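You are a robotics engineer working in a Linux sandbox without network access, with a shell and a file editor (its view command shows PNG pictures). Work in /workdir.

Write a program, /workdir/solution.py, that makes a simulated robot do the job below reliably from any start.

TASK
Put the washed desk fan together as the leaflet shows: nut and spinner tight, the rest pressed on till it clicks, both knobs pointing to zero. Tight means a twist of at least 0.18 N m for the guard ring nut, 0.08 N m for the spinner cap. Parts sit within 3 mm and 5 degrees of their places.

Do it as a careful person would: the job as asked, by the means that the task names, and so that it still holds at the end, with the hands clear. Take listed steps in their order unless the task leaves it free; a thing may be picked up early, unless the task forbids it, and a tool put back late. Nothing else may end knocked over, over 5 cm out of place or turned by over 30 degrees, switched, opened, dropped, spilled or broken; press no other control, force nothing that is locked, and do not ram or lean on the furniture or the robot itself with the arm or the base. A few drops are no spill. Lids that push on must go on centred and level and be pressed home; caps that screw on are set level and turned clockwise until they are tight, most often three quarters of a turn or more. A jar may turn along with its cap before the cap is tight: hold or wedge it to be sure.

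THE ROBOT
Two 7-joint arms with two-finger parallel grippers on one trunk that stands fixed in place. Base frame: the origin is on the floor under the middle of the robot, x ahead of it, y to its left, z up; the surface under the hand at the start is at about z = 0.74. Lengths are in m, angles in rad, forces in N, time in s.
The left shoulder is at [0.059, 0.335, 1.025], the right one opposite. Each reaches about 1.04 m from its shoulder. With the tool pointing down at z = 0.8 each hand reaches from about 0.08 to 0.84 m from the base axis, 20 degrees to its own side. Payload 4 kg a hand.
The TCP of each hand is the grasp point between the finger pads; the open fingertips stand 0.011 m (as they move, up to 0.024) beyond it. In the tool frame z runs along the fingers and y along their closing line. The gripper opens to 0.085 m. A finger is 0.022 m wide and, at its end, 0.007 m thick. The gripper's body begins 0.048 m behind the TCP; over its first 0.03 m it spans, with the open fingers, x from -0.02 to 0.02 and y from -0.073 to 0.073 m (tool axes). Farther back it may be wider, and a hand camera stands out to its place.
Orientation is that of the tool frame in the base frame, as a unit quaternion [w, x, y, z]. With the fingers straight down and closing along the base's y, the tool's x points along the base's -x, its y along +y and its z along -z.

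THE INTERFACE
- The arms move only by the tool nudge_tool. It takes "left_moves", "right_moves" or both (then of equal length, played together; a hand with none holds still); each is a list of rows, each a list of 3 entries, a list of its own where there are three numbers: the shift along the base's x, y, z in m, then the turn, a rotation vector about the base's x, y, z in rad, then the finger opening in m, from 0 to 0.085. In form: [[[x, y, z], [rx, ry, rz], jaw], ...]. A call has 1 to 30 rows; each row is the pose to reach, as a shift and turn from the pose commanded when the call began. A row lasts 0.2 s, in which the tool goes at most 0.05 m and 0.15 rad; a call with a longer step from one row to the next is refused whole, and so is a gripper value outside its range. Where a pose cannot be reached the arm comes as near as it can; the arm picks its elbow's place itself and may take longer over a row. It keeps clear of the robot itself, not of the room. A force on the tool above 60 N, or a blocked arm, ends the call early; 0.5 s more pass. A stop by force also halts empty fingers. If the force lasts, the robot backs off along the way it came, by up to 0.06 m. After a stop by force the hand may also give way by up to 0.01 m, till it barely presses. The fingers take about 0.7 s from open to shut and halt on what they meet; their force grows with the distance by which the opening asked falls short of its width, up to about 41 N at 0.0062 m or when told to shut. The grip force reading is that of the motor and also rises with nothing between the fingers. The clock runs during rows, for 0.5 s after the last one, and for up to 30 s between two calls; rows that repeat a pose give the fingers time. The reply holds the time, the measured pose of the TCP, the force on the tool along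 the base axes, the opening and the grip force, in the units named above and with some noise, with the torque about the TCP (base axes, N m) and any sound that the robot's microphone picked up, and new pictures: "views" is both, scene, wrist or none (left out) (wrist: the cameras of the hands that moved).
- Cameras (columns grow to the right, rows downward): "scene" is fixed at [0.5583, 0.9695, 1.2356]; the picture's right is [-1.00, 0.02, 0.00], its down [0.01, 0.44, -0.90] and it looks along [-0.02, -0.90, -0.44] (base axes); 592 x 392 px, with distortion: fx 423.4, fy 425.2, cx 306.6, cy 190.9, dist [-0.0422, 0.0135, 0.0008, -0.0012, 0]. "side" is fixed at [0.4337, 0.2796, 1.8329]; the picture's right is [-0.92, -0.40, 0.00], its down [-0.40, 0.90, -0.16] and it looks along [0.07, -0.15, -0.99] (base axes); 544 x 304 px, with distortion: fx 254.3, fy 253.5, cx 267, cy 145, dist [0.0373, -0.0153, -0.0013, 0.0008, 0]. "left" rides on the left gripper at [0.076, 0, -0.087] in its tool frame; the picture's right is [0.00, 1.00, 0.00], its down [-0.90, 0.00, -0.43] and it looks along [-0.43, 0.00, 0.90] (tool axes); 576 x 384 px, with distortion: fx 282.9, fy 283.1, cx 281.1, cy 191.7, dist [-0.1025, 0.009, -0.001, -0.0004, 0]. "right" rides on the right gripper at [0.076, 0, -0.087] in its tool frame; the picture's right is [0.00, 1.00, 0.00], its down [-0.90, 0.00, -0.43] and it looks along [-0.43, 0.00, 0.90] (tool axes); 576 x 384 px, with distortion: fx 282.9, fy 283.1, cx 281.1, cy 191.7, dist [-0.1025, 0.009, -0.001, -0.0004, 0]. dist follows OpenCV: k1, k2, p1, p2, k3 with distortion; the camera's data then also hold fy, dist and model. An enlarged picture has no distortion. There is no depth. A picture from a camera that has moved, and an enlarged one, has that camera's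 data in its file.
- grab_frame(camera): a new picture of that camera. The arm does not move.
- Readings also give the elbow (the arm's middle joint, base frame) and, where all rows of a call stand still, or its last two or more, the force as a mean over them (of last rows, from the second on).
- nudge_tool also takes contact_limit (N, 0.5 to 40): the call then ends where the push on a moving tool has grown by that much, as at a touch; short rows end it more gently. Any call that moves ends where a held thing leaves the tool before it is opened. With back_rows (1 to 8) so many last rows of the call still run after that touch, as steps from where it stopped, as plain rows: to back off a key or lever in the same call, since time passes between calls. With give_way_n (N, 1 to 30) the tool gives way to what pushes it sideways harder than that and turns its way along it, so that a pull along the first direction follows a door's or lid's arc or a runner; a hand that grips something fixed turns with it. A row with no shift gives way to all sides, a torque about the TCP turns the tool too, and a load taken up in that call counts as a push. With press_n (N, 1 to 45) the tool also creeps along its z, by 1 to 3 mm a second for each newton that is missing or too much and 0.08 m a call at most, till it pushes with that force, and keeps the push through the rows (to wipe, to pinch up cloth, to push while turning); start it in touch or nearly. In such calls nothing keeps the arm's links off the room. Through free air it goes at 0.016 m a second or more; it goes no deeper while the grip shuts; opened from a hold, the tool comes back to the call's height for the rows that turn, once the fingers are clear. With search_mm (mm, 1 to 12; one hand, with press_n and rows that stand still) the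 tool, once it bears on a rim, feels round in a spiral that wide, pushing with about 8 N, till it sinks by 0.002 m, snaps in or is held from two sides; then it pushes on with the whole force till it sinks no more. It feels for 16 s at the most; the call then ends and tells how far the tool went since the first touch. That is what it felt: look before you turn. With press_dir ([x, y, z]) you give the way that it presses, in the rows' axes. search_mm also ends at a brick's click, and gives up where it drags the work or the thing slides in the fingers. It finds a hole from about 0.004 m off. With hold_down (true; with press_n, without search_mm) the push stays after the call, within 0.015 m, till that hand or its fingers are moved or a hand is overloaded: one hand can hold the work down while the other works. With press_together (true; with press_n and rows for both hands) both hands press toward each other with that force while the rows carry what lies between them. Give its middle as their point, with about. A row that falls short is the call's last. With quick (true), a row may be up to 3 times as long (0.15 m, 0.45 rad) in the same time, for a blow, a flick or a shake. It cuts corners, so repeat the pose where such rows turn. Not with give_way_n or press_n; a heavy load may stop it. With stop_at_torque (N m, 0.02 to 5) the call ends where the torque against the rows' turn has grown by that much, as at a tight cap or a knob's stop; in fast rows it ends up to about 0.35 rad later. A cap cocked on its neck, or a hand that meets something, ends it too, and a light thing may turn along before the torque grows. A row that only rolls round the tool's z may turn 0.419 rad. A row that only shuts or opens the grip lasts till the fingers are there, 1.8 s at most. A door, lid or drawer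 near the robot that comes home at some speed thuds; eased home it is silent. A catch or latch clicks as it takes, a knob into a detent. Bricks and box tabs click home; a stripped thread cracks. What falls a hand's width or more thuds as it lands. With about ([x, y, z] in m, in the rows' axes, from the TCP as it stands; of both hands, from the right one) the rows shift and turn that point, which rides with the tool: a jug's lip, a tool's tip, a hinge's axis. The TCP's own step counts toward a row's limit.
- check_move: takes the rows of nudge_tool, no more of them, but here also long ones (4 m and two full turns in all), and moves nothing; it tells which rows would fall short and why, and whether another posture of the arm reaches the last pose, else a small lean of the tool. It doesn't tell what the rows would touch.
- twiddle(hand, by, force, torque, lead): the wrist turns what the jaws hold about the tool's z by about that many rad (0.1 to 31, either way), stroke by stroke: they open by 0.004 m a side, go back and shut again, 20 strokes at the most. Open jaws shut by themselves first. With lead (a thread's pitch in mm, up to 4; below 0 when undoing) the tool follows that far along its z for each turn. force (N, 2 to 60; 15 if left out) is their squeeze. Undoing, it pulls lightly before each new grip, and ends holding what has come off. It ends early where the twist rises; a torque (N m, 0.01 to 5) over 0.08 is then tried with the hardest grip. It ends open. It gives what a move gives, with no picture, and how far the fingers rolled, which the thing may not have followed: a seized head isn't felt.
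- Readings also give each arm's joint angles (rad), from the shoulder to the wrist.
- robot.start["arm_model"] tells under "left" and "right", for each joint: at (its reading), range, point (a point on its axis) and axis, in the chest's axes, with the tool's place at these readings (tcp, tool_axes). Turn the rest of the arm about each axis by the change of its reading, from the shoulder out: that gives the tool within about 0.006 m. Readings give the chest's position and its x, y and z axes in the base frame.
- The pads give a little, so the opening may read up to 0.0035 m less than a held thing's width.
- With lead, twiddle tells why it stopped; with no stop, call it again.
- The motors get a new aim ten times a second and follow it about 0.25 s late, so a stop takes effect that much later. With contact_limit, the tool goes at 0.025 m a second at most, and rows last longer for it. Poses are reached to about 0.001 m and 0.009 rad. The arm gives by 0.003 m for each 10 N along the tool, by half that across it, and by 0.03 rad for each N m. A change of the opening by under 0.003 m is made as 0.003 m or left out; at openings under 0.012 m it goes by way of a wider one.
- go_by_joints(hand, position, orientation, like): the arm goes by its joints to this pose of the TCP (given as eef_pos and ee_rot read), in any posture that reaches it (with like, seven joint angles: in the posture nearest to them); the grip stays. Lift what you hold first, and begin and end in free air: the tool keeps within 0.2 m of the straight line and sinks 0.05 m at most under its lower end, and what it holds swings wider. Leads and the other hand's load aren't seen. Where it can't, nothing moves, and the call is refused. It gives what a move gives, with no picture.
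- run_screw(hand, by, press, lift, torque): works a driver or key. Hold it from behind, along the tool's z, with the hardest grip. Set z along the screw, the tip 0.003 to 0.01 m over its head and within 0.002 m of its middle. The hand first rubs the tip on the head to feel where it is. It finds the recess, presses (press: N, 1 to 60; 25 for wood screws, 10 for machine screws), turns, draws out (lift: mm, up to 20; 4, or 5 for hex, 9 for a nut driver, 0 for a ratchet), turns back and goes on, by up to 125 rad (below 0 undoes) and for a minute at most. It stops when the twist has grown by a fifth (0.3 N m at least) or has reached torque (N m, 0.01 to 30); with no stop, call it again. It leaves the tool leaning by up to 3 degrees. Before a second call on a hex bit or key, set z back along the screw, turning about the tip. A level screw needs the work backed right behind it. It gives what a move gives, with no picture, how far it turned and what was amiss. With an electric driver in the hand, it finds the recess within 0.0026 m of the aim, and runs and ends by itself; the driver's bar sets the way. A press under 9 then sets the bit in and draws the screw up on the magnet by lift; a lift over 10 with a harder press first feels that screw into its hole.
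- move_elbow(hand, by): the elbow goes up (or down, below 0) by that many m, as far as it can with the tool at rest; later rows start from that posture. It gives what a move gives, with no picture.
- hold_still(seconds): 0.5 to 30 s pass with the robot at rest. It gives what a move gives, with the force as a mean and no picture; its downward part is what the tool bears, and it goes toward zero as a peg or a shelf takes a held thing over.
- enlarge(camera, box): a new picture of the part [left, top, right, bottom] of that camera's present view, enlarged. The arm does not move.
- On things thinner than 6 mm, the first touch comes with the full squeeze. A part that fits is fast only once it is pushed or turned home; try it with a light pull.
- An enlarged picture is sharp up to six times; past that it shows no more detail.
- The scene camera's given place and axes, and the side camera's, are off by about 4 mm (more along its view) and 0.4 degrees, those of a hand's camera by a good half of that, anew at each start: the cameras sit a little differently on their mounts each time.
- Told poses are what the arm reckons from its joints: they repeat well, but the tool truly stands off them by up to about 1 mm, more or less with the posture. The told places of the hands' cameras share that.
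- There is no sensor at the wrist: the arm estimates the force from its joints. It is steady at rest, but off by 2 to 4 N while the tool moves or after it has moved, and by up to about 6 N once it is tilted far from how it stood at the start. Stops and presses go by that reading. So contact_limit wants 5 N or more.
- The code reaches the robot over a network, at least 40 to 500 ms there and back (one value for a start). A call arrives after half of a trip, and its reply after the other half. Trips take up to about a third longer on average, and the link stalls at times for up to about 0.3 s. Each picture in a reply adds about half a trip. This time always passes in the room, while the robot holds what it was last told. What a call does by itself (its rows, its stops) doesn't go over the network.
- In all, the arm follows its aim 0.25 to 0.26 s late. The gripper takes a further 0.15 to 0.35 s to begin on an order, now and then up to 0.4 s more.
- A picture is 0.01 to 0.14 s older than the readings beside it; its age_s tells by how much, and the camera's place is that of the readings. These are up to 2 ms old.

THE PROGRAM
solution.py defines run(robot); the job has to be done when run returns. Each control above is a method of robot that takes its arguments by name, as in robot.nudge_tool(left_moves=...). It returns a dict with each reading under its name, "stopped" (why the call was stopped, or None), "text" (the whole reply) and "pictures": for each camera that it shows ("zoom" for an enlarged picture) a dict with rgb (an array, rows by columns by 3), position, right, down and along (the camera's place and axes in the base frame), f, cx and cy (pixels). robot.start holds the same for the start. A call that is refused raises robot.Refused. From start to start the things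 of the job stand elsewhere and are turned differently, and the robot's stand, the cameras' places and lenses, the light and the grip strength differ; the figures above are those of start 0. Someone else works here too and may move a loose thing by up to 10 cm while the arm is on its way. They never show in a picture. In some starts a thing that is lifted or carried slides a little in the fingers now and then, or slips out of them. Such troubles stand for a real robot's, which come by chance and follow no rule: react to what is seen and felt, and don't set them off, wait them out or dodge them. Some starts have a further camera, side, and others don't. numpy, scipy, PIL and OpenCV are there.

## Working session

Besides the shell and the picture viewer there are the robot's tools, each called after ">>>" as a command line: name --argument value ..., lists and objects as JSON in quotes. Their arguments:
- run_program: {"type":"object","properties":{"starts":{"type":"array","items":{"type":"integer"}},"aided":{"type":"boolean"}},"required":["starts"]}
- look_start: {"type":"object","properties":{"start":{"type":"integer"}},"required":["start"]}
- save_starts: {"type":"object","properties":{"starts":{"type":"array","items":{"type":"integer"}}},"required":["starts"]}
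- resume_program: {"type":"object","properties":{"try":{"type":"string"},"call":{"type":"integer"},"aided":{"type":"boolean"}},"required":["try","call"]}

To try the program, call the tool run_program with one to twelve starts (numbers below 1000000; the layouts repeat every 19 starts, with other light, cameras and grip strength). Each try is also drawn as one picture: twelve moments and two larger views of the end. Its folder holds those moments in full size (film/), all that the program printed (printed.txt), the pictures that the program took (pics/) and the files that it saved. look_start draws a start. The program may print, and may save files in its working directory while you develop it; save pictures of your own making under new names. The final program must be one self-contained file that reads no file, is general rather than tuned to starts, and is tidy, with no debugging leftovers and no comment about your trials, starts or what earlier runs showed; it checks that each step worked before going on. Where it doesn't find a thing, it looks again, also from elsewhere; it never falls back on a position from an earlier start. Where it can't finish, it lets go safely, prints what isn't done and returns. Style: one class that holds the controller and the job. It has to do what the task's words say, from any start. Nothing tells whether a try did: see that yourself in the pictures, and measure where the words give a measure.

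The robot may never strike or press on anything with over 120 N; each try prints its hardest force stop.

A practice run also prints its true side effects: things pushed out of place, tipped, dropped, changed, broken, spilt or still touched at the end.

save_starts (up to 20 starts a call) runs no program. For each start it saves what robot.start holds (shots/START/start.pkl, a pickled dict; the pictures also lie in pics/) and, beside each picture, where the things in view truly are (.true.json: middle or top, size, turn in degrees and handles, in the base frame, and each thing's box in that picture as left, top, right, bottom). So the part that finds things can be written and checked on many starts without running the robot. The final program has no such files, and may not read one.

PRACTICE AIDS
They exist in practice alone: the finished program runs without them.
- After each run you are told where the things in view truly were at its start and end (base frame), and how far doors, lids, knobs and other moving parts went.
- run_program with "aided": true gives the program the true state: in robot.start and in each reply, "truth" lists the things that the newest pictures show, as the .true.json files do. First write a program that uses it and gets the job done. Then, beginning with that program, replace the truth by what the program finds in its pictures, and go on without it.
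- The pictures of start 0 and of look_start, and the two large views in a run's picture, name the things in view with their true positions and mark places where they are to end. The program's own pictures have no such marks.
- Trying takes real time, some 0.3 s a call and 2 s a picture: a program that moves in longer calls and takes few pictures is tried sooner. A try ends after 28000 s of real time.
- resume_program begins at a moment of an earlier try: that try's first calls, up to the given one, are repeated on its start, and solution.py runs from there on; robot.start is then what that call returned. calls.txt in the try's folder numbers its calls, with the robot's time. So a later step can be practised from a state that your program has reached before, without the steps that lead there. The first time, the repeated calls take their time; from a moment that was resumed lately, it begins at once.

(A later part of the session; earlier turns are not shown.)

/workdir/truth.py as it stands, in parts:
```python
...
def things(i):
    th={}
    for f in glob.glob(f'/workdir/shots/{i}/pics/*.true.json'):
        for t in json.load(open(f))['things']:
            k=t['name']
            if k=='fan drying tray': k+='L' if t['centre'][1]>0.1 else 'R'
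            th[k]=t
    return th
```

>>> run_program --starts '[19,21,22,25,28,30]' --aided true

```text
start 19: the program ran to its end; ended at 124 s after 87 calls; force stops 0; side effects: none; picture: runs/012_start19/film.png
truly, at the start (base frame, m): desk fan base middle [0.715, 0.055, 0.835], turned 89.0 degrees; rear fan guard middle [0.686, 0.425, 0.762], turned 179.0 degrees; fan rotor middle [0.544, -0.148, 0.758], turned -164.0 degrees; speed knob middle [0.524, 0.495, 0.752], turned -175.0 degrees; timer knob middle [0.532, 0.399, 0.752], turned -126.0 degrees; guard ring nut middle [0.702, 0.297, 0.751], turned -143.0 degrees; spinner cap middle [0.548, -0.276, 0.752], turned -27.0 degrees; front fan guard middle [0.68, -0.236, 0.771], turned -94.0 degrees; hub cover middle [0.507, 0.324, 0.753], turned -91.0 degrees; fan drying tray middle [0.622, 0.393, 0.745], turned -91.0 degrees; fan drying tray middle [0.621, -0.201, 0.745], turned -94.0 degrees
truly, at the end (base frame, m): desk fan base middle [0.715, 0.055, 0.835], turned 89.0 degrees; rear fan guard middle [0.686, 0.425, 0.762], turned 179.0 degrees; fan rotor middle [0.544, -0.148, 0.758], turned -164.0 degrees; speed knob middle [0.524, 0.495, 0.752], turned -175.0 degrees; timer knob middle [0.532, 0.399, 0.752], turned -126.0 degrees; guard ring nut middle [0.702, 0.297, 0.751], turned -143.0 degrees; spinner cap middle [0.548, -0.276, 0.752], turned -27.0 degrees; front fan guard middle [0.68, -0.236, 0.771], turned -94.0 degrees; hub cover middle [0.507, 0.324, 0.753], turned -91.0 degrees; fan drying tray middle [0.622, 0.393, 0.745], turned -91.0 degrees
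] [0.4181, 0.4011, 1.234]
left [0.703 0.298 0.96 ] tw -0.33 q7 0.13 err [ 0.2 -0.6  1.2] [2.3 1.6 0. ] [1.2, -0.2, 1.4] [0.4, 0.3799, 1.267]
left [0.507 0.324 0.952] tw -0.01 q7 -0.30 err [-0.7 -0.1 -0.4] [-0.1 -4.   2.3] [0.5, 0.6, 0.5] [0.2381, 0.4221, 1.395]
left [0.507 0.324 0.842] tw -0.01 q7 -0.40 err [-0.2  0.2 -0.3] [0.1 4.  2.3] [1.1, 0.6, 0.7] [0.2959, 0.4259, 1.3599]
left [0.507 0.324 1.   ] tw -0.01 q7 -0.26 err [ 0.5 -0.2  0.6] [ 0.  2. -0.] [0.0, -3.2, 0.6] [0.2222, 0.4129, 1.4041]
left [0.42 0.45 1.1 ] tw 1.25 q7 -1.30 err [0.  0.4 0.3] [ 0.   0.  -1.4] [-0.8, -1.5, 1.1] [0.1159, 0.3739, 1.439]
right [ 0.42  -0.45   1.101] tw -1.25 q7 -1.19 err [0. 0. 0.] [0.  2.8 0. ] [-0.5, 0.2, -0.7] [0.1289, -0.338, 1.44]
right [ 0.544 -0.148  0.962] tw -0.73 q7 -0.73 err [ 0.3 -0.1 -1. ] [12.2 -0.2  1.4] [0.3, -2.5, -1.9] [0.272, -0.263, 1.3821]
right [ 0.544 -0.148  0.922] tw -1.60 q7 -1.51 err [0.1 0.1 0.3] [-3.3  2.3  0.5] [0.7, -1.5, -1.9] [0.2749, -0.227, 1.372]
right [ 0.544 -0.148  0.922] tw 1.60 q7 1.29 err [0.  0.1 0.5] [ 1.7 -1.1  0.9] [-1.0, -1.7, -1.7] [0.3211, -0.334, 1.3551]
right [ 0.544 -0.148  0.842] tw 1.60 q7 1.24 err [-0.4  0.  -0.2] [ 1.7 -1.1 -1.9] [-2.8, -1.1, -0.8] [0.352, -0.3261, 1.3269]
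right [ 0.544 -0.148  0.842] tw -1.60 q7 -1.39 err [ 0.  -0.5 -0.1] [1.2 1.6 3.3] [-1.2, -0.2, -0.2] [0.299, -0.1941, 1.343]
right [ 0.544 -0.148  0.852] tw -0.73 q7 -0.67 err [0.5 0.4 0.2] [ 3.9 -0.7 -2.5] [-0.8, -1.3, 0.8] [0.3069, -0.2308, 1.3509]
right [ 0.544 -0.148  0.96 ] tw -0.73 q7 -0.69 err [-0.1 -0.1  0.3] [0. 0. 0.] [-1.6, -0.3, -0.6] [0.267, -0.2461, 1.381]
right [ 0.548 -0.276  0.95 ] tw 0.00 q7 -0.00 err [-0.1 -0.2 -0.8] [-4.  -0.2 -1.6] [-0.9, -1.5, -0.7] [0.2649, -0.3141, 1.3922]
right [ 0.548 -0.276  0.84 ] tw 0.00 q7 -0.00 err [-0.3  0.1  0.6] [ 2.   0.1 -1.6] [-0.3, -0.7, -2.1] [0.3151, -0.3099, 1.359]
right [ 0.548 -0.276  0.96 ] tw 0.00 q7 -0.00 err [0.1 0.4 0. ] [ 2.1 -1.9 -0. ] [-0.7, -1.2, 0.2] [0.2621, -0.3161, 1.3938]
right [ 0.68  -0.236  0.989] tw -0.89 q7 -0.82 err [ 0.2 -0.3 -0.5] [3.3 3.  5.1] [-1.2, -0.9, -2.1] [0.3679, -0.27, 1.3052]
right [ 0.68  -0.236  0.879] tw -0.89 q7 -0.81 err [-0.3  0.1  0.2] [-3.7  1.4 -3.1] [-1.6, -0.7, -1.8] [0.382, -0.2609, 1.2871]
right [ 0.68  -0.236  1.   ] tw -0.89 q7 -0.83 err [ 0.6 -0.2  0. ] [-2.6 -1.1  0. ] [-1.7, -2.1, -1.1] [0.3681, -0.2691, 1.3051]
right [ 0.42 -0.45  1.1 ] tw -1.25 q7 -1.17 err [-1.3  0.2 -0.2] [ 1.4 -4.2 -2.8] [1.3, -1.0, 0.2] [0.1281, -0.3339, 1.4401]

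start 21: the program ran to its end; ended at 150 s after 90 calls; force stops 0; side effects: none; picture: runs/012_start21/film.png
truly, at the start (base frame, m): desk fan base middle [0.725, 0.142, 0.835], turned -111.0 degrees; rear fan guard middle [0.735, 0.466, 0.762], turned -178.0 degrees; fan rotor middle [0.583, -0.118, 0.758], turned -160.0 degrees; speed knob middle [0.608, 0.498, 0.752], turned -80.0 degrees; timer knob middle [0.614, 0.35, 0.752], turned -11.0 degrees; guard ring nut middle [0.75, 0.332, 0.751], turned -60.0 degrees; spinner cap middle [0.552, -0.27, 0.752], turned 116.0 degrees; front fan guard middle [0.724, -0.198, 0.771], turned -90.0 degrees; hub cover middle [0.539, 0.321, 0.753], turned 97.0 degrees; fan drying tray middle [0.673, 0.431, 0.745], turned -88.0 degrees; fan drying tray middle [0.663, -0.167, 0.745], turned -90.0 degrees
truly, at the end (base frame, m): desk fan base middle [0.725, 0.142, 0.835], turned -111.0 degrees; rear fan guard middle [0.735, 0.466, 0.762], turned -178.0 degrees; fan rotor middle [0.583, -0.118, 0.758], turned -160.0 degrees; speed knob middle [0.608, 0.498, 0.752], turned -80.0 degrees; timer knob middle [0.614, 0.35, 0.752], turned -11.0 degrees; guard ring nut middle [0.75, 0.332, 0.751], turned -60.0 degrees; spinner cap middle [0.552, -0.27, 0.752], turned 116.0 degrees; front fan guard middle [0.724, -0.198, 0.771], turned -90.0 degrees; hub cover middle [0.539, 0.321, 0.753], turned 97.0 degrees; fan drying tray middle [0.673, 0.431, 0.745], turned -88.0 degrees
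, -1.2] [0.4411, 0.349, 1.2039]
left [0.737 0.334 0.96 ] tw -0.16 q7 0.14 err [ 0.1 -0.9  1. ] [ 2.1  1.8 -0. ] [0.9, 0.6, -0.8] [0.4261, 0.3441, 1.2321]
left [0.539 0.321 0.952] tw -1.05 q7 0.87 err [-0.1 -0.2 -0.7] [ 2.4 -3.8 -3.4] [-0.4, 0.9, 0.1] [0.259, 0.3819, 1.3921]
left [0.539 0.321 0.842] tw -1.05 q7 0.82 err [0.1 0.2 0.2] [ 2.7  0.7 -3.4] [-0.5, 1.4, -0.5] [0.3113, 0.3861, 1.3581]
left [0.539 0.321 1.   ] tw -1.05 q7 0.90 err [-0.1 -0.4  0.5] [-3.4  2.   2.7] [-0.8, 0.5, -0.8] [0.244, 0.3799, 1.3999]
left [0.42 0.45 1.1 ] tw 1.25 q7 -1.22 err [ 0.4  0.4 -0.4] [-1.4  1.4  0. ] [-0.2, 0.2, -0.8] [0.125, 0.3489, 1.4401]
right [ 0.42 -0.45  1.1 ] tw -1.26 q7 -1.19 err [-0.1 -0.1  0. ] [ 2.8 -2.8  0. ] [-1.9, 1.6, -1.1] [0.127, -0.3379, 1.44]
right [ 0.583 -0.118  0.962] tw 1.11 q7 0.97 err [-0.5  0.5 -0.1] [4.3 1.3 3.7] [-1.7, 0.6, -1.3] [0.324, -0.2799, 1.3488]
right [ 0.583 -0.118  0.922] tw -1.60 q7 -1.44 err [ 0.9 -0.9  0. ] [ 0.6  4.4 -0.5] [-1.4, -0.6, -1.0] [0.3, -0.193, 1.342]
right [ 0.583 -0.118  0.922] tw 1.60 q7 1.37 err [-0.6  0.2 -0.1] [-1.7  1.1 -1.2] [-3.4, 0.1, -1.8] [0.3439, -0.2939, 1.3328]
right [ 0.583 -0.118  0.842] tw 1.60 q7 1.33 err [-0.3 -0.1 -0.1] [-1.7  1.1 -1.2] [-1.4, -0.2, -1.2] [0.3699, -0.2878, 1.307]
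right [ 0.583 -0.118  0.842] tw -1.60 q7 -1.35 err [0.6 0.1 0.1] [1.1 1.6 3.9] [-2.1, 0.7, -1.0] [0.3171, -0.162, 1.313]
right [ 0.583 -0.118  0.852] tw 1.11 q7 0.94 err [-0.7  0.1 -0.4] [ 4.1 -4.4 -1.9] [-1.7, 1.5, -1.0] [0.3552, -0.2701, 1.3189]
right [ 0.582 -0.118  0.96 ] tw 1.11 q7 0.97 err [0.3 0.5 0.5] [-1.3  4.3  1.4] [-1.9, 0.2, -2.1] [0.3241, -0.276, 1.3478]
right [ 0.552 -0.27   0.95 ] tw 0.83 q7 0.74 err [ 0.7 -0.4  0.1] [ 0.9 -1.8 -0.2] [-1.4, -0.1, -1.4] [0.2731, -0.337, 1.3878]
right [ 0.552 -0.27   0.84 ] tw 0.83 q7 0.71 err [-0.7 -0.3 -0.1] [ 0.9 -1.8 -0.2] [-2.0, 1.1, -1.2] [0.3212, -0.334, 1.355]
right [ 0.551 -0.27   0.96 ] tw 0.83 q7 0.74 err [0.3 0.4 0.4] [0. 0. 0.] [-1.3, 0.7, -0.7] [0.269, -0.3382, 1.39]
right [ 0.713 -0.2    0.989] tw -0.06 q7 -0.05 err [-0.1 -0.2 -0.5] [1.7 4.1 3.1] [-2.9, 1.1, -0.7] [0.4108, -0.267, 1.249]
right [ 0.724 -0.198  0.879] tw -0.06 q7 -0.07 err [-0.6  0.  -0.3] [-1.7 -4.1 -4.9] [-2.8, 1.1, -2.2] [0.4189, -0.264, 1.2351]
right [ 0.709 -0.201  1.   ] tw -0.06 q7 -0.06 err [ 0.7 -0.3  0.6] [ 1.9  2.1 -2. ] [-0.4, 1.8, -1.7] [0.4081, -0.267, 1.2531]
right [ 0.42 -0.45  1.1 ] tw -1.25 q7 -1.17 err [-0.3  0.2  0. ] [2.8 2.8 5.7] [-1.9, -0.1, -0.7] [0.13, -0.336, 1.4401]

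start 22: the program ran to its end; ended at 125 s after 87 calls; force stops 0; side effects: none; picture: runs/012_start22/film.png
truly, at the start (base frame, m): desk fan base middle [0.673, 0.01, 0.835], turned 103.0 degrees; rear fan guard middle [0.687, 0.293, 0.762], turned 179.0 degrees; fan rotor middle [0.545, -0.24, 0.758], turned -170.0 degrees; speed knob middle [0.491, 0.247, 0.752], turned 87.0 degrees; timer knob middle [0.687, 0.158, 0.752], turned 155.0 degrees; guard ring nut middle [0.577, 0.187, 0.751], turned -91.0 degrees; spinner cap middle [0.527, -0.387, 0.752], turned 139.0 degrees; front fan guard middle [0.671, -0.342, 0.771], turned -100.0 degrees; hub cover middle [0.507, 0.193, 0.753], turned -91.0 degrees; fan drying tray middle [0.623, 0.261, 0.745], turned -91.0 degrees; fan drying tray middle [0.616, -0.301, 0.745], turned -100.0 degrees
truly, at the end (base frame, m): desk fan base middle [0.673, 0.01, 0.835], turned 103.0 degrees; rear fan guard middle [0.687, 0.293, 0.762], turned 179.0 degrees; fan rotor middle [0.545, -0.24, 0.758], turned -170.0 degrees; speed knob middle [0.491, 0.247, 0.752], turned 87.0 degrees; timer knob middle [0.687, 0.158, 0.752], turned 155.0 degrees; guard ring nut middle [0.577, 0.187, 0.751], turned -91.0 degrees; spinner cap middle [0.527, -0.387, 0.752], turned 139.0 degrees; front fan guard middle [0.671, -0.342, 0.771], turned -100.0 degrees; hub cover middle [0.507, 0.193, 0.753], turned -91.0 degrees; green toddler t-shirt middle [0.65, 0.569, 0.762], its own corners (two of the hem, then the upper outer ends) [[0.695, 0.513, 0.756], [0.664, 0.516, 0.741], [0.678, 0.573, 0.741], [0.546, 0.516, 0.741]], the middle of its top edge [0.634, 0.604, 0.744], 23% lying open; fan drying tray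 middle [0.616, -0.301, 0.745], turned -100.0 degrees
0.3588, 0.3331, 1.3208]
left [0.577 0.187 0.96 ] tw 0.06 q7 -0.29 err [ 0.1 -0.2  0.5] [-1.6  4.2  0. ] [-0.6, -0.3, 0.2] [0.3169, 0.3391, 1.358]
left [0.507 0.193 0.952] tw -0.35 q7 0.04 err [ 0.4 -0.6  0. ] [ 1.9 -0.6  4.1] [0.7, 1.4, 1.8] [0.2741, 0.36, 1.3862]
left [0.507 0.193 0.842] tw -0.35 q7 -0.06 err [-0.7  0.5 -0.2] [-3.2 -3.2 -2.2] [-0.1, -0.2, 1.1] [0.3238, 0.3559, 1.3511]
left [0.506 0.194 1.   ] tw -0.35 q7 0.07 err [0.5 0.2 0.1] [-1.3  2.5 -1.9] [-1.4, 0.5, 1.2] [0.2572, 0.3641, 1.3948]
left [0.42 0.45 1.1 ] tw 1.25 q7 -1.27 err [-0.2  0.   0.1] [-5.7  2.8  0. ] [-1.2, -1.0, 1.1] [0.1199, 0.364, 1.4399]
right [ 0.42  -0.45   1.101] tw -1.25 q7 -1.32 err [-0.1  0.   0. ] [-2.8 -2.8 -0. ] [-1.2, 0.8, 1.0] [0.115, -0.3769, 1.4389]
right [ 0.545 -0.24   0.962] tw -0.68 q7 -0.97 err [ 0.4  0.6 -0.7] [-0.9  4.4 -0.9] [0.1, 0.2, 1.4] [0.2856, -0.3792, 1.3769]
right [ 0.545 -0.24   0.922] tw -1.60 q7 -1.79 err [-0.2 -0.9  0.3] [-1.7  4.1  1.4] [-0.4, 1.1, 1.8] [0.289, -0.3481, 1.3769]
right [ 0.545 -0.24   0.922] tw 1.60 q7 0.96 err [-0.4  0.4  0.2] [-3.1  2.5 -1.7] [-1.1, 0.1, 0.8] [0.341, -0.4659, 1.307]
right [ 0.545 -0.24   0.842] tw 1.60 q7 0.88 err [ 0.2 -0.1 -0.1] [ 2.8  0.3 -2.9] [-1.9, 1.5, 0.8] [0.3691, -0.4709, 1.273]
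right [ 0.545 -0.24   0.842] tw -1.60 q7 -1.80 err [0.8 0.  0.5] [ 1.5 -1.3  4.3] [-0.8, 0.6, 0.1] [0.324, -0.339, 1.3528]
right [ 0.545 -0.24   0.852] tw -0.68 q7 -1.05 err [-0.5  0.2 -0.7] [-0.5 -1.9 -5.3] [-1.0, 1.0, 0.1] [0.329, -0.3781, 1.345]
right [ 0.544 -0.24   0.96 ] tw -0.69 q7 -0.98 err [-0.3  0.1  0.9] [-0.5 -1.9 -0. ] [-2.2, 1.8, 1.5] [0.2839, -0.38, 1.3779]
right [ 0.527 -0.387  0.95 ] tw -0.56 q7 -0.82 err [-0.3 -0.1 -0.3] [ 1.9 -0.7  7.8] [-1.9, 1.0, 2.3] [0.2439, -0.437, 1.3881]
right [ 0.527 -0.387  0.84 ] tw -0.56 q7 -0.92 err [ 0.5  0.2 -1.2] [ 0.   0.  -1.1] [-1.6, 1.0, 0.9] [0.2959, -0.4501, 1.352]
right [ 0.528 -0.387  0.96 ] tw -0.56 q7 -0.83 err [-0.1 -0.5  0.9] [0. 0. 0.] [1.1, 1.1, 1.4] [0.2399, -0.4349, 1.3901]
right [ 0.671 -0.342  0.989] tw 0.76 q7 0.47 err [-0.2 -0.5 -0.2] [-5.6 -2.2 -1.8] [-0.8, 1.1, 0.7] [0.3689, -0.4321, 1.2921]
right [ 0.671 -0.342  0.879] tw 0.76 q7 0.39 err [ 0.2  0.4 -0.2] [ 0.7 -1.9 -1.8] [0.8, 1.5, 1.6] [0.386, -0.4538, 1.26]
right [ 0.671 -0.342  1.   ] tw 0.76 q7 0.47 err [-0.1  0.8  0.6] [ 0.7 -1.9  0. ] [-1.4, 1.5, 1.6] [0.37, -0.4319, 1.2911]
right [ 0.42 -0.45  1.1 ] tw -1.25 q7 -1.31 err [ 0.1  0.  -0.7] [ 1.4 -7.1  5.7] [-2.3, 1.5, 0.5] [0.113, -0.38, 1.439]

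start 25: the program ran to its end; ended at 124 s after 86 calls; force stops 0; side effects: none; picture: runs/012_start25/film.png
truly, at the start (base frame, m): desk fan base middle [0.586, 0.151, 0.835], turned 100.0 degrees; rear fan guard middle [0.59, 0.452, 0.762], turned -179.0 degrees; fan rotor middle [0.434, -0.098, 0.758], turned -158.0 degrees; speed knob middle [0.406, 0.523, 0.752], turned -163.0 degrees; timer knob middle [0.567, 0.309, 0.752], turned 169.0 degrees; guard ring nut middle [0.483, 0.343, 0.751], turned -89.0 degrees; spinner cap middle [0.647, -0.033, 0.752], turned -89.0 degrees; front fan guard middle [0.577, -0.172, 0.771], turned -88.0 degrees; hub cover middle [0.396, 0.34, 0.753], turned -100.0 degrees; fan drying tray middle [0.527, 0.419, 0.745], turned -89.0 degrees; fan drying tray middle [0.515, -0.143, 0.745], turned -88.0 degrees; green toddler t-shirt middle [0.55, 0.719, 0.762], its own corners (two of the hem, then the upper outer ends) [[0.596, 0.663, 0.756], [0.564, 0.666, 0.741], [0.579, 0.723, 0.741], [0.446, 0.666, 0.741]], the middle of its top edge [0.534, 0.754, 0.744], 23% lying open
truly, at the end (base frame, m): desk fan base middle [0.586, 0.151, 0.835], turned 100.0 degrees; rear fan guard middle [0.59, 0.452, 0.762], turned -179.0 degrees; fan rotor middle [0.434, -0.098, 0.758], turned -158.0 degrees; speed knob middle [0.406, 0.523, 0.752], turned -163.0 degrees; timer knob middle [0.567, 0.309, 0.752], turned 169.0 degrees; guard ring nut middle [0.483, 0.343, 0.751], turned -89.0 degrees; spinner cap middle [0.647, -0.033, 0.752], turned -89.0 degrees; front fan guard middle [0.577, -0.172, 0.771], turned -88.0 degrees; hub cover middle [0.396, 0.34, 0.753], turned -100.0 degrees; fan drying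 tray middle [0.527, 0.419, 0.745], turned -89.0 degrees
 2.3 -0.3] [-1.6, 3.1, -0.2] [0.2771, 0.3381, 1.3848]
left [0.483 0.343 0.96 ] tw 0.13 q7 -0.12 err [0.  0.1 0.3] [2.  0.2 0. ] [-3.6, -0.2, -0.2] [0.206, 0.3362, 1.4192]
left [0.396 0.34  0.952] tw -1.09 q7 1.04 err [-0.2 -0.5 -0.4] [3.7 2.4 0.2] [-1.9, 0.6, 0.1] [0.137, 0.351, 1.4381]
left [0.396 0.34  0.842] tw -1.09 q7 0.97 err [-0.4 -0.2  0.2] [-2.4  3.7  0.2] [-1.7, -0.1, -0.7] [0.222, 0.3629, 1.4118]
left [0.396 0.34  1.   ] tw -1.09 q7 1.06 err [ 0.7  0.1 -0.1] [-3.5  2.   0. ] [-2.4, 1.8, 0.2] [0.1119, 0.3471, 1.4421]
left [0.42 0.45 1.1 ] tw 1.25 q7 -1.22 err [-0.1  0.5 -0.1] [1.4 7.1 2.8] [-1.7, 0.6, 0.7] [0.1257, 0.348, 1.4401]
right [ 0.42 -0.45  1.1 ] tw -1.26 q7 -1.17 err [0. 0. 0.] [-0.  -2.8  0. ] [-0.1, 1.5, -0.4] [0.1299, -0.3309, 1.44]
right [ 0.434 -0.098  0.962] tw -0.34 q7 -0.37 err [-0.8 -0.1 -0.2] [-6.  -0.6  1.1] [0.3, 0.1, -0.5] [0.2027, -0.256, 1.4139]
right [ 0.434 -0.098  0.922] tw -1.60 q7 -1.49 err [ 0.4  0.3 -0.1] [2.  3.5 4.7] [1.0, -0.9, 0.5] [0.2021, -0.218, 1.4048]
right [ 0.434 -0.098  0.922] tw 1.60 q7 1.33 err [ 0.9 -0.2  0.1] [ 2.7  0.8 -0.8] [1.3, 1.0, -0.3] [0.2589, -0.302, 1.3951]
right [ 0.434 -0.098  0.842] tw 1.60 q7 1.24 err [-0.8  0.7 -0.2] [-2.6  3.7 -3.5] [1.2, 1.6, -0.7] [0.2999, -0.281, 1.3671]
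right [ 0.434 -0.098  0.842] tw -1.60 q7 -1.32 err [-0.4 -0.8 -0. ] [1.  1.7 2. ] [0.2, 1.7, 0.0] [0.224, -0.166, 1.376]
right [ 0.434 -0.098  0.852] tw -0.34 q7 -0.32 err [0.5 0.3 0.2] [-3.5 -4.4 -0.9] [-0.2, 0.2, -1.1] [0.2459, -0.2151, 1.3841]
right [ 0.434 -0.098  0.96 ] tw -0.34 q7 -0.32 err [0.1 0.5 0.4] [ 3.8  2.4 -2. ] [1.7, 0.0, -0.2] [0.199, -0.2472, 1.4132]
right [ 0.647 -0.033  0.95 ] tw 0.60 q7 0.57 err [ 0.  -0.1 -0.8] [0.7 2.7 5.5] [-0.1, 1.3, -2.1] [0.3761, -0.191, 1.2651]
right [ 0.647 -0.033  0.84 ] tw 0.60 q7 0.55 err [ 0.3 -1.   0.2] [-0.7 -2.7 -6.2] [0.3, 0.4, -0.5] [0.39, -0.1879, 1.245]
right [ 0.647 -0.034  0.96 ] tw 0.60 q7 0.56 err [-0.3  0.2  0.6] [-1.4 -5.5  1.7] [0.6, -0.1, 0.2] [0.3739, -0.1919, 1.269]
right [ 0.577 -0.172  0.989] tw 0.23 q7 0.23 err [ 0.  -0.1 -0.3] [0.9 4.4 5.8] [-0.4, 0.9, -1.0] [0.2879, -0.268, 1.373]
right [ 0.577 -0.172  0.879] tw 0.23 q7 0.22 err [-0.2  0.  -0.1] [ 1.9  0.5 -4.9] [0.9, 1.1, 0.6] [0.3199, -0.2589, 1.3478]
right [ 0.577 -0.172  1.   ] tw 0.22 q7 0.22 err [0.2 0.8 0.1] [ 1.9  0.5 -0. ] [0.6, -0.2, -0.5] [0.2861, -0.269, 1.375]
right [ 0.42 -0.45  1.1 ] tw -1.25 q7 -1.15 err [-0.4 -0.3  0.7] [4.2 1.4 5.7] [1.5, 0.0, -1.1] [0.1311, -0.3312, 1.4399]

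start 28: the program ran to its end; ended at 135 s after 86 calls; force stops 0; side effects: none; picture: runs/012_start28/film.png
truly, at the start (base frame, m): desk fan base middle [0.515, -0.078, 0.835], turned -73.0 degrees; rear fan guard middle [0.537, 0.267, 0.762], turned 178.0 degrees; fan rotor middle [0.396, -0.295, 0.758], turned -161.0 degrees; speed knob middle [0.385, 0.314, 0.752], turned -67.0 degrees; timer knob middle [0.561, 0.155, 0.752], turned 91.0 degrees; guard ring nut middle [0.465, 0.075, 0.747], turned 50.0 degrees; spinner cap middle [0.359, -0.454, 0.752], turned -58.0 degrees; front fan guard middle [0.535, -0.378, 0.771], turned -91.0 degrees; hub cover middle [0.349, 0.136, 0.753], turned -178.0 degrees; fan drying tray middle [0.475, -0.345, 0.745], turned -91.0 degrees; fan drying tray middle [0.473, 0.236, 0.745], turned -92.0 degrees; desk fan leaflet middle [0.814, -0.059, 0.873], turned -100.0 degrees
truly, at the end (base frame, m): desk fan base middle [0.515, -0.078, 0.835], turned -73.0 degrees; rear fan guard middle [0.537, 0.267, 0.762], turned 178.0 degrees; fan rotor middle [0.396, -0.295, 0.758], turned -161.0 degrees; speed knob middle [0.385, 0.314, 0.752], turned -67.0 degrees; timer knob middle [0.561, 0.155, 0.752], turned 91.0 degrees; guard ring nut middle [0.465, 0.075, 0.747], turned 50.0 degrees; spinner cap middle [0.359, -0.454, 0.752], turned -58.0 degrees; front fan guard middle [0.535, -0.378, 0.771], turned -91.0 degrees; hub cover middle [0.349, 0.136, 0.753], turned -178.0 degrees; green toddler t-shirt middle [0.5, 0.519, 0.762], its own corners (two of the hem, then the upper outer ends) [[0.545, 0.463, 0.756], [0.513, 0.466, 0.741], [0.528, 0.523, 0.741], [0.396, 0.466, 0.741]], the middle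 of its top edge [0.484, 0.554, 0.744], 23% lying open; fan drying tray middle [0.475, -0.345, 0.745], turned -91.0 degrees; fan drying tray middle [0.473, 0.236, 0.745], turned -92.0 degrees
] [-1.3, -0.9, 1.2] [0.2831, 0.2109, 1.361]
left [0.465 0.076 0.96 ] tw 0.19 q7 -0.22 err [-0.1 -0.8  0. ] [-3.6  2.7 -0. ] [0.3, -0.4, 0.5] [0.231, 0.242, 1.399]
left [0.349 0.136 0.952] tw -0.43 q7 0.36 err [0.5 0.8 0.1] [-0.2 -4.5  4.1] [-0.1, -1.0, 0.5] [0.1448, 0.3018, 1.436]
left [0.349 0.136 0.842] tw -0.43 q7 0.28 err [-1.1  0.   0.3] [-4.5  0.2 -3.1] [-0.7, -1.9, 1.6] [0.219, 0.2651, 1.409]
left [0.348 0.136 1.   ] tw -0.43 q7 0.38 err [ 0.5 -0.4 -0.3] [2.7 0.8 1. ] [0.1, -1.3, 0.0] [0.124, 0.3121, 1.4401]
left [0.42 0.45 1.1 ] tw 1.25 q7 -1.19 err [0.3 0.1 0. ] [-0.  -2.8  1.4] [-0.7, -1.4, 0.2] [0.127, 0.341, 1.4401]
right [ 0.421 -0.45   1.1  ] tw -1.25 q7 -1.08 err [ 0.   0.  -0.1] [ 5.7 -2.8  0. ] [-1.5, -1.2, 2.2] [0.1409, -0.311, 1.4372]
right [ 0.396 -0.295  0.962] tw 0.67 q7 0.75 err [ 0.1  0.6 -0.5] [ 4.9 -6.7  0. ] [-2.1, -0.5, 3.7] [0.1292, -0.3089, 1.439]
right [ 0.396 -0.295  0.922] tw -1.60 q7 -1.34 err [-0.4 -0.6  0.5] [-1.6  4.2  0.4] [-1.9, -0.8, 1.0] [0.1539, -0.2621, 1.4289]
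right [ 0.396 -0.295  0.922] tw 1.60 q7 1.63 err [ 0.3 -0.2 -0.2] [-1.5  1.3 -1.4] [-2.5, -0.9, 0.8] [0.1579, -0.3181, 1.4342]
right [ 0.396 -0.295  0.842] tw 1.60 q7 1.68 err [ 0.  -0.2 -0.1] [ 0.   0.  -1.4] [-2.2, -0.3, 0.8] [0.2208, -0.3062, 1.4129]
right [ 0.396 -0.295  0.842] tw -1.60 q7 -0.86 err [-0.1  0.   0.1] [0.  0.  3.2] [-2.9, -1.7, 0.8] [0.2191, -0.173, 1.3811]
right [ 0.396 -0.295  0.852] tw 0.67 q7 0.92 err [0.4 0.3 0.1] [0. 0. 0.] [-1.8, 1.9, -0.3] [0.2099, -0.2739, 1.414]
right [ 0.396 -0.295  0.96 ] tw 0.66 q7 0.77 err [-0.5  0.1 -0.3] [0. 0. 0.] [-1.4, -1.9, 1.0] [0.1312, -0.301, 1.4391]
right [ 0.359 -0.454  0.95 ] tw 0.88 q7 1.03 err [ 0.  -0.1  0.1] [-3.9 -1.  -1.9] [-1.2, 0.9, 0.0] [0.1349, -0.3231, 1.439]
right [ 0.359 -0.454  0.84 ] tw 0.88 q7 1.26 err [ 0.1  0.7 -0.7] [0.  0.  0.1] [-2.5, 0.2, 0.7] [0.23, -0.334, 1.41]
right [ 0.359 -0.453  0.96 ] tw 0.87 q7 1.01 err [ 0.  -0.9  1.1] [-1.9 -0.5 -0. ] [-2.9, -0.1, 2.8] [0.1269, -0.3258, 1.44]
right [ 0.535 -0.378  0.989] tw 0.90 q7 1.11 err [ 0.5  0.2 -0.6] [ 6.6  5.  -0.8] [-3.0, 0.3, 0.2] [0.252, -0.2951, 1.3981]
right [ 0.535 -0.378  0.879] tw 0.90 q7 1.18 err [-0.7  0.1  0. ] [-0.8  1.8 -0.8] [-1.4, 0.2, 1.1] [0.2951, -0.288, 1.3709]
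right [ 0.534 -0.378  1.   ] tw 0.90 q7 1.10 err [0.5 0.1 0.5] [-2.1 -5.2  1.8] [-3.2, 0.9, -1.7] [0.2442, -0.2949, 1.402]
right [ 0.42 -0.45  1.1 ] tw -1.25 q7 -0.97 err [-0.1  0.3  0.1] [ 0.   0.  -2.8] [-0.2, 0.8, 1.1] [0.1571, -0.2779, 1.431]

start 30: the program ran to its end; ended at 128 s after 87 calls; force stops 0; side effects: none; picture: runs/012_start30/film.png
truly, at the start (base frame, m): desk fan base middle [0.586, -0.024, 0.835], turned -90.0 degrees; rear fan guard middle [0.592, 0.247, 0.762], turned 174.0 degrees; fan rotor middle [0.481, -0.266, 0.758], turned 178.0 degrees; speed knob middle [0.389, 0.246, 0.752], turned 101.0 degrees; timer knob middle [0.513, 0.133, 0.752], turned 139.0 degrees; guard ring nut middle [0.603, 0.111, 0.751], turned -26.0 degrees; spinner cap middle [0.427, -0.397, 0.752], turned 155.0 degrees; front fan guard middle [0.583, -0.391, 0.771], turned -112.0 degrees; hub cover middle [0.391, 0.129, 0.753], turned -17.0 degrees; fan drying tray middle [0.526, 0.221, 0.745], turned -96.0 degrees; fan drying tray middle [0.537, -0.34, 0.745], turned -112.0 degrees
truly, at the end (base frame, m): desk fan base middle [0.586, -0.024, 0.835], turned -90.0 degrees; rear fan guard middle [0.592, 0.247, 0.762], turned 174.0 degrees; fan rotor middle [0.481, -0.266, 0.758], turned 178.0 degrees; speed knob middle [0.389, 0.246, 0.752], turned 101.0 degrees; timer knob middle [0.513, 0.133, 0.752], turned 139.0 degrees; guard ring nut middle [0.603, 0.111, 0.751], turned -26.0 degrees; spinner cap middle [0.427, -0.397, 0.752], turned 155.0 degrees; front fan guard middle [0.583, -0.391, 0.771], turned -112.0 degrees; hub cover middle [0.391, 0.129, 0.753], turned -17.0 degrees; green toddler t-shirt middle [0.55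, 0.519, 0.762], its own corners (two of the hem, then the upper outer ends) [[0.595, 0.463, 0.756], [0.563, 0.466, 0.741], [0.578, 0.523, 0.741], [0.446, 0.466, 0.741]], the middle of its top edge [0.534, 0.554, 0.744], 23% lying open; fan drying tray middle [0.537, -0.34, 0.745], turned -112.0 degrees; fan drying tray middle [0.526, 0.221, 0.745], turned -96.0 degrees
.3829, 0.2842, 1.29]
left [0.603 0.11  0.96 ] tw -0.45 q7 0.24 err [0.  0.5 0.3] [-2.4 -5.5 -0. ] [0.3, -1.3, -2.6] [0.348, 0.289, 1.3289]
left [0.391 0.129 0.952] tw 0.83 q7 -0.94 err [ 0.  -0.1 -0.9] [ 0.   0.  -2.8] [1.0, -1.5, -1.9] [0.183, 0.297, 1.426]
left [0.391 0.129 0.842] tw 0.83 q7 -1.01 err [-0.2  0.1  0.5] [ 0.   0.  -2.8] [0.5, -1.0, -1.8] [0.2471, 0.2659, 1.396]
left [0.391 0.129 1.   ] tw 0.83 q7 -0.91 err [ 0.1 -0.3  0.2] [ 0.  0. -0.] [-0.7, -0.6, -2.0] [0.1599, 0.3039, 1.433]
left [0.42 0.45 1.1 ] tw 1.25 q7 -1.21 err [ 0.4  0.  -0.2] [-1.4  4.2  0. ] [0.3, 0.3, -1.6] [0.126, 0.3479, 1.4401]
right [ 0.42  -0.451  1.1  ] tw -1.24 q7 -1.37 err [0. 0. 0.] [-0.   2.8  0. ] [-0.6, -1.3, -0.3] [0.1129, -0.3971, 1.4372]
right [ 0.481 -0.266  0.962] tw 0.02 q7 -0.44 err [ 0.   0.4 -0.3] [ 2.   0.2 -1.1] [-0.4, 0.2, 1.5] [0.2451, -0.438, 1.387]
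right [ 0.481 -0.266  0.922] tw -1.60 q7 -1.87 err [ 0.5 -0.4  0.4] [-2.8 -0.2  0. ] [0.0, 0.7, 1.3] [0.2418, -0.378, 1.401]
right [ 0.481 -0.266  0.922] tw 1.60 q7 0.81 err [-0.5 -0.3 -0.2] [ 0.3 -2.8 -1.6] [-0.2, 0.3, -0.4] [0.3041, -0.5139, 1.3141]
right [ 0.481 -0.266  0.842] tw 1.60 q7 0.71 err [-0.3  0.6 -0.2] [-0.3  2.8  2.5] [-1.1, 0.2, 0.3] [0.3398, -0.515, 1.2782]
right [ 0.481 -0.266  0.842] tw -1.60 q7 -1.92 err [ 0.5 -0.6  0.7] [-2.8 -0.2  1.5] [-0.6, -0.7, 0.8] [0.288, -0.3699, 1.376]
right [ 0.481 -0.266  0.852] tw 0.02 q7 -0.62 err [-0.3  0.  -0.5] [-2.2  1.8 -1.1] [-0.2, 0.9, -0.9] [0.3049, -0.4499, 1.345]
right [ 0.481 -0.266  0.96 ] tw 0.02 q7 -0.48 err [ 0.6  0.4 -0.1] [-2.  -0.2 -0. ] [0.1, 0.1, -1.1] [0.2509, -0.4467, 1.3811]
right [ 0.427 -0.397  0.95 ] tw 1.00 q7 0.34 err [-0.8  0.   0.2] [1.  2.6 1. ] [-1.0, 1.2, 0.0] [0.1699, -0.5381, 1.374]
right [ 0.427 -0.397  0.84 ] tw 1.00 q7 0.15 err [0.3 0.5 0.1] [1.  2.6 1. ] [-1.1, 1.2, -0.2] [0.231, -0.559, 1.333]
right [ 0.427 -0.396  0.96 ] tw 1.00 q7 0.35 err [ 0.2 -0.8  0.3] [ 0.8 -1.8  0. ] [0.7, 1.1, -2.3] [0.1659, -0.5371, 1.376]
right [ 0.583 -0.391  0.989] tw -0.29 q7 -0.66 err [ 0.1  0.  -0.5] [ 2.4  1.6 -3.7] [0.2, 1.0, 0.3] [0.285, -0.4761, 1.3489]
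right [ 0.583 -0.391  0.879] tw -0.29 q7 -0.75 err [-0.2  0.3  0.7] [-2.8 -3.5 -3.7] [-1.6, -0.9, 0.2] [0.3139, -0.4898, 1.3193]
right [ 0.583 -0.391  1.   ] tw -0.29 q7 -0.66 err [-0.2 -0.1 -0.4] [-2.8 -3.5  0. ] [-0.5, -1.6, 1.0] [0.2819, -0.4721, 1.3529]
right [ 0.42 -0.45  1.1 ] tw -1.25 q7 -1.37 err [ 0.2  0.1 -0.5] [ 5.7 -2.8  7.1] [-0.7, 0.9, 0.8] [0.1101, -0.3979, 1.4372]
```

```bash
cd /workdir && cat > dev/ld.py <<'EOF'
import pickle,glob,numpy as np,cv2,sys
from PIL import Image
np.set_printoptions(precision=4,suppress=True,linewidth=220)
def load(pat='runs/012_*'):
    return {f.split('/')[-2]:pickle.load(open(f,'rb')) for f in sorted(glob.glob('/workdir/'+pat+'/data.pkl'))}
def sheet(ims,out,cols,scale=1.,labels=None):
    ims=[cv2.resize(np.ascontiguousarray(i if i.ndim==3 else np.dstack([i]*3)).astype(np.uint8),None,fx=scale,fy=scale,interpolation=cv2.INTER_AREA) for i in ims]
    h=max(i.shape[0] for i in ims); w=max(i.shape[1] for i in ims); R=(len(ims)+cols-1)//cols
    M=np.zeros((R*h,cols*w,3),np.uint8)
    for k,i in enumerate(ims):
        y,x=k//cols*h,k%cols*w; M[y:y+i.shape[0],x:x+i.shape[1]]=i
        if labels: cv2.putText(M,str(labels[k]),(x+2,y+12),0,.42,(255,0,255),1)
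    Image.fromarray(M).save(out)
EOF
python3 -c "
import sys; sys.path.insert(0,'dev')
from ld import *
D=load()
sheet([r[2]['rgb'] for k,(rec,T) in D.items() for r in rec if r[0]=='survey'],'/tmp/m.png',4,.8)"
```

```text
(no output)
```

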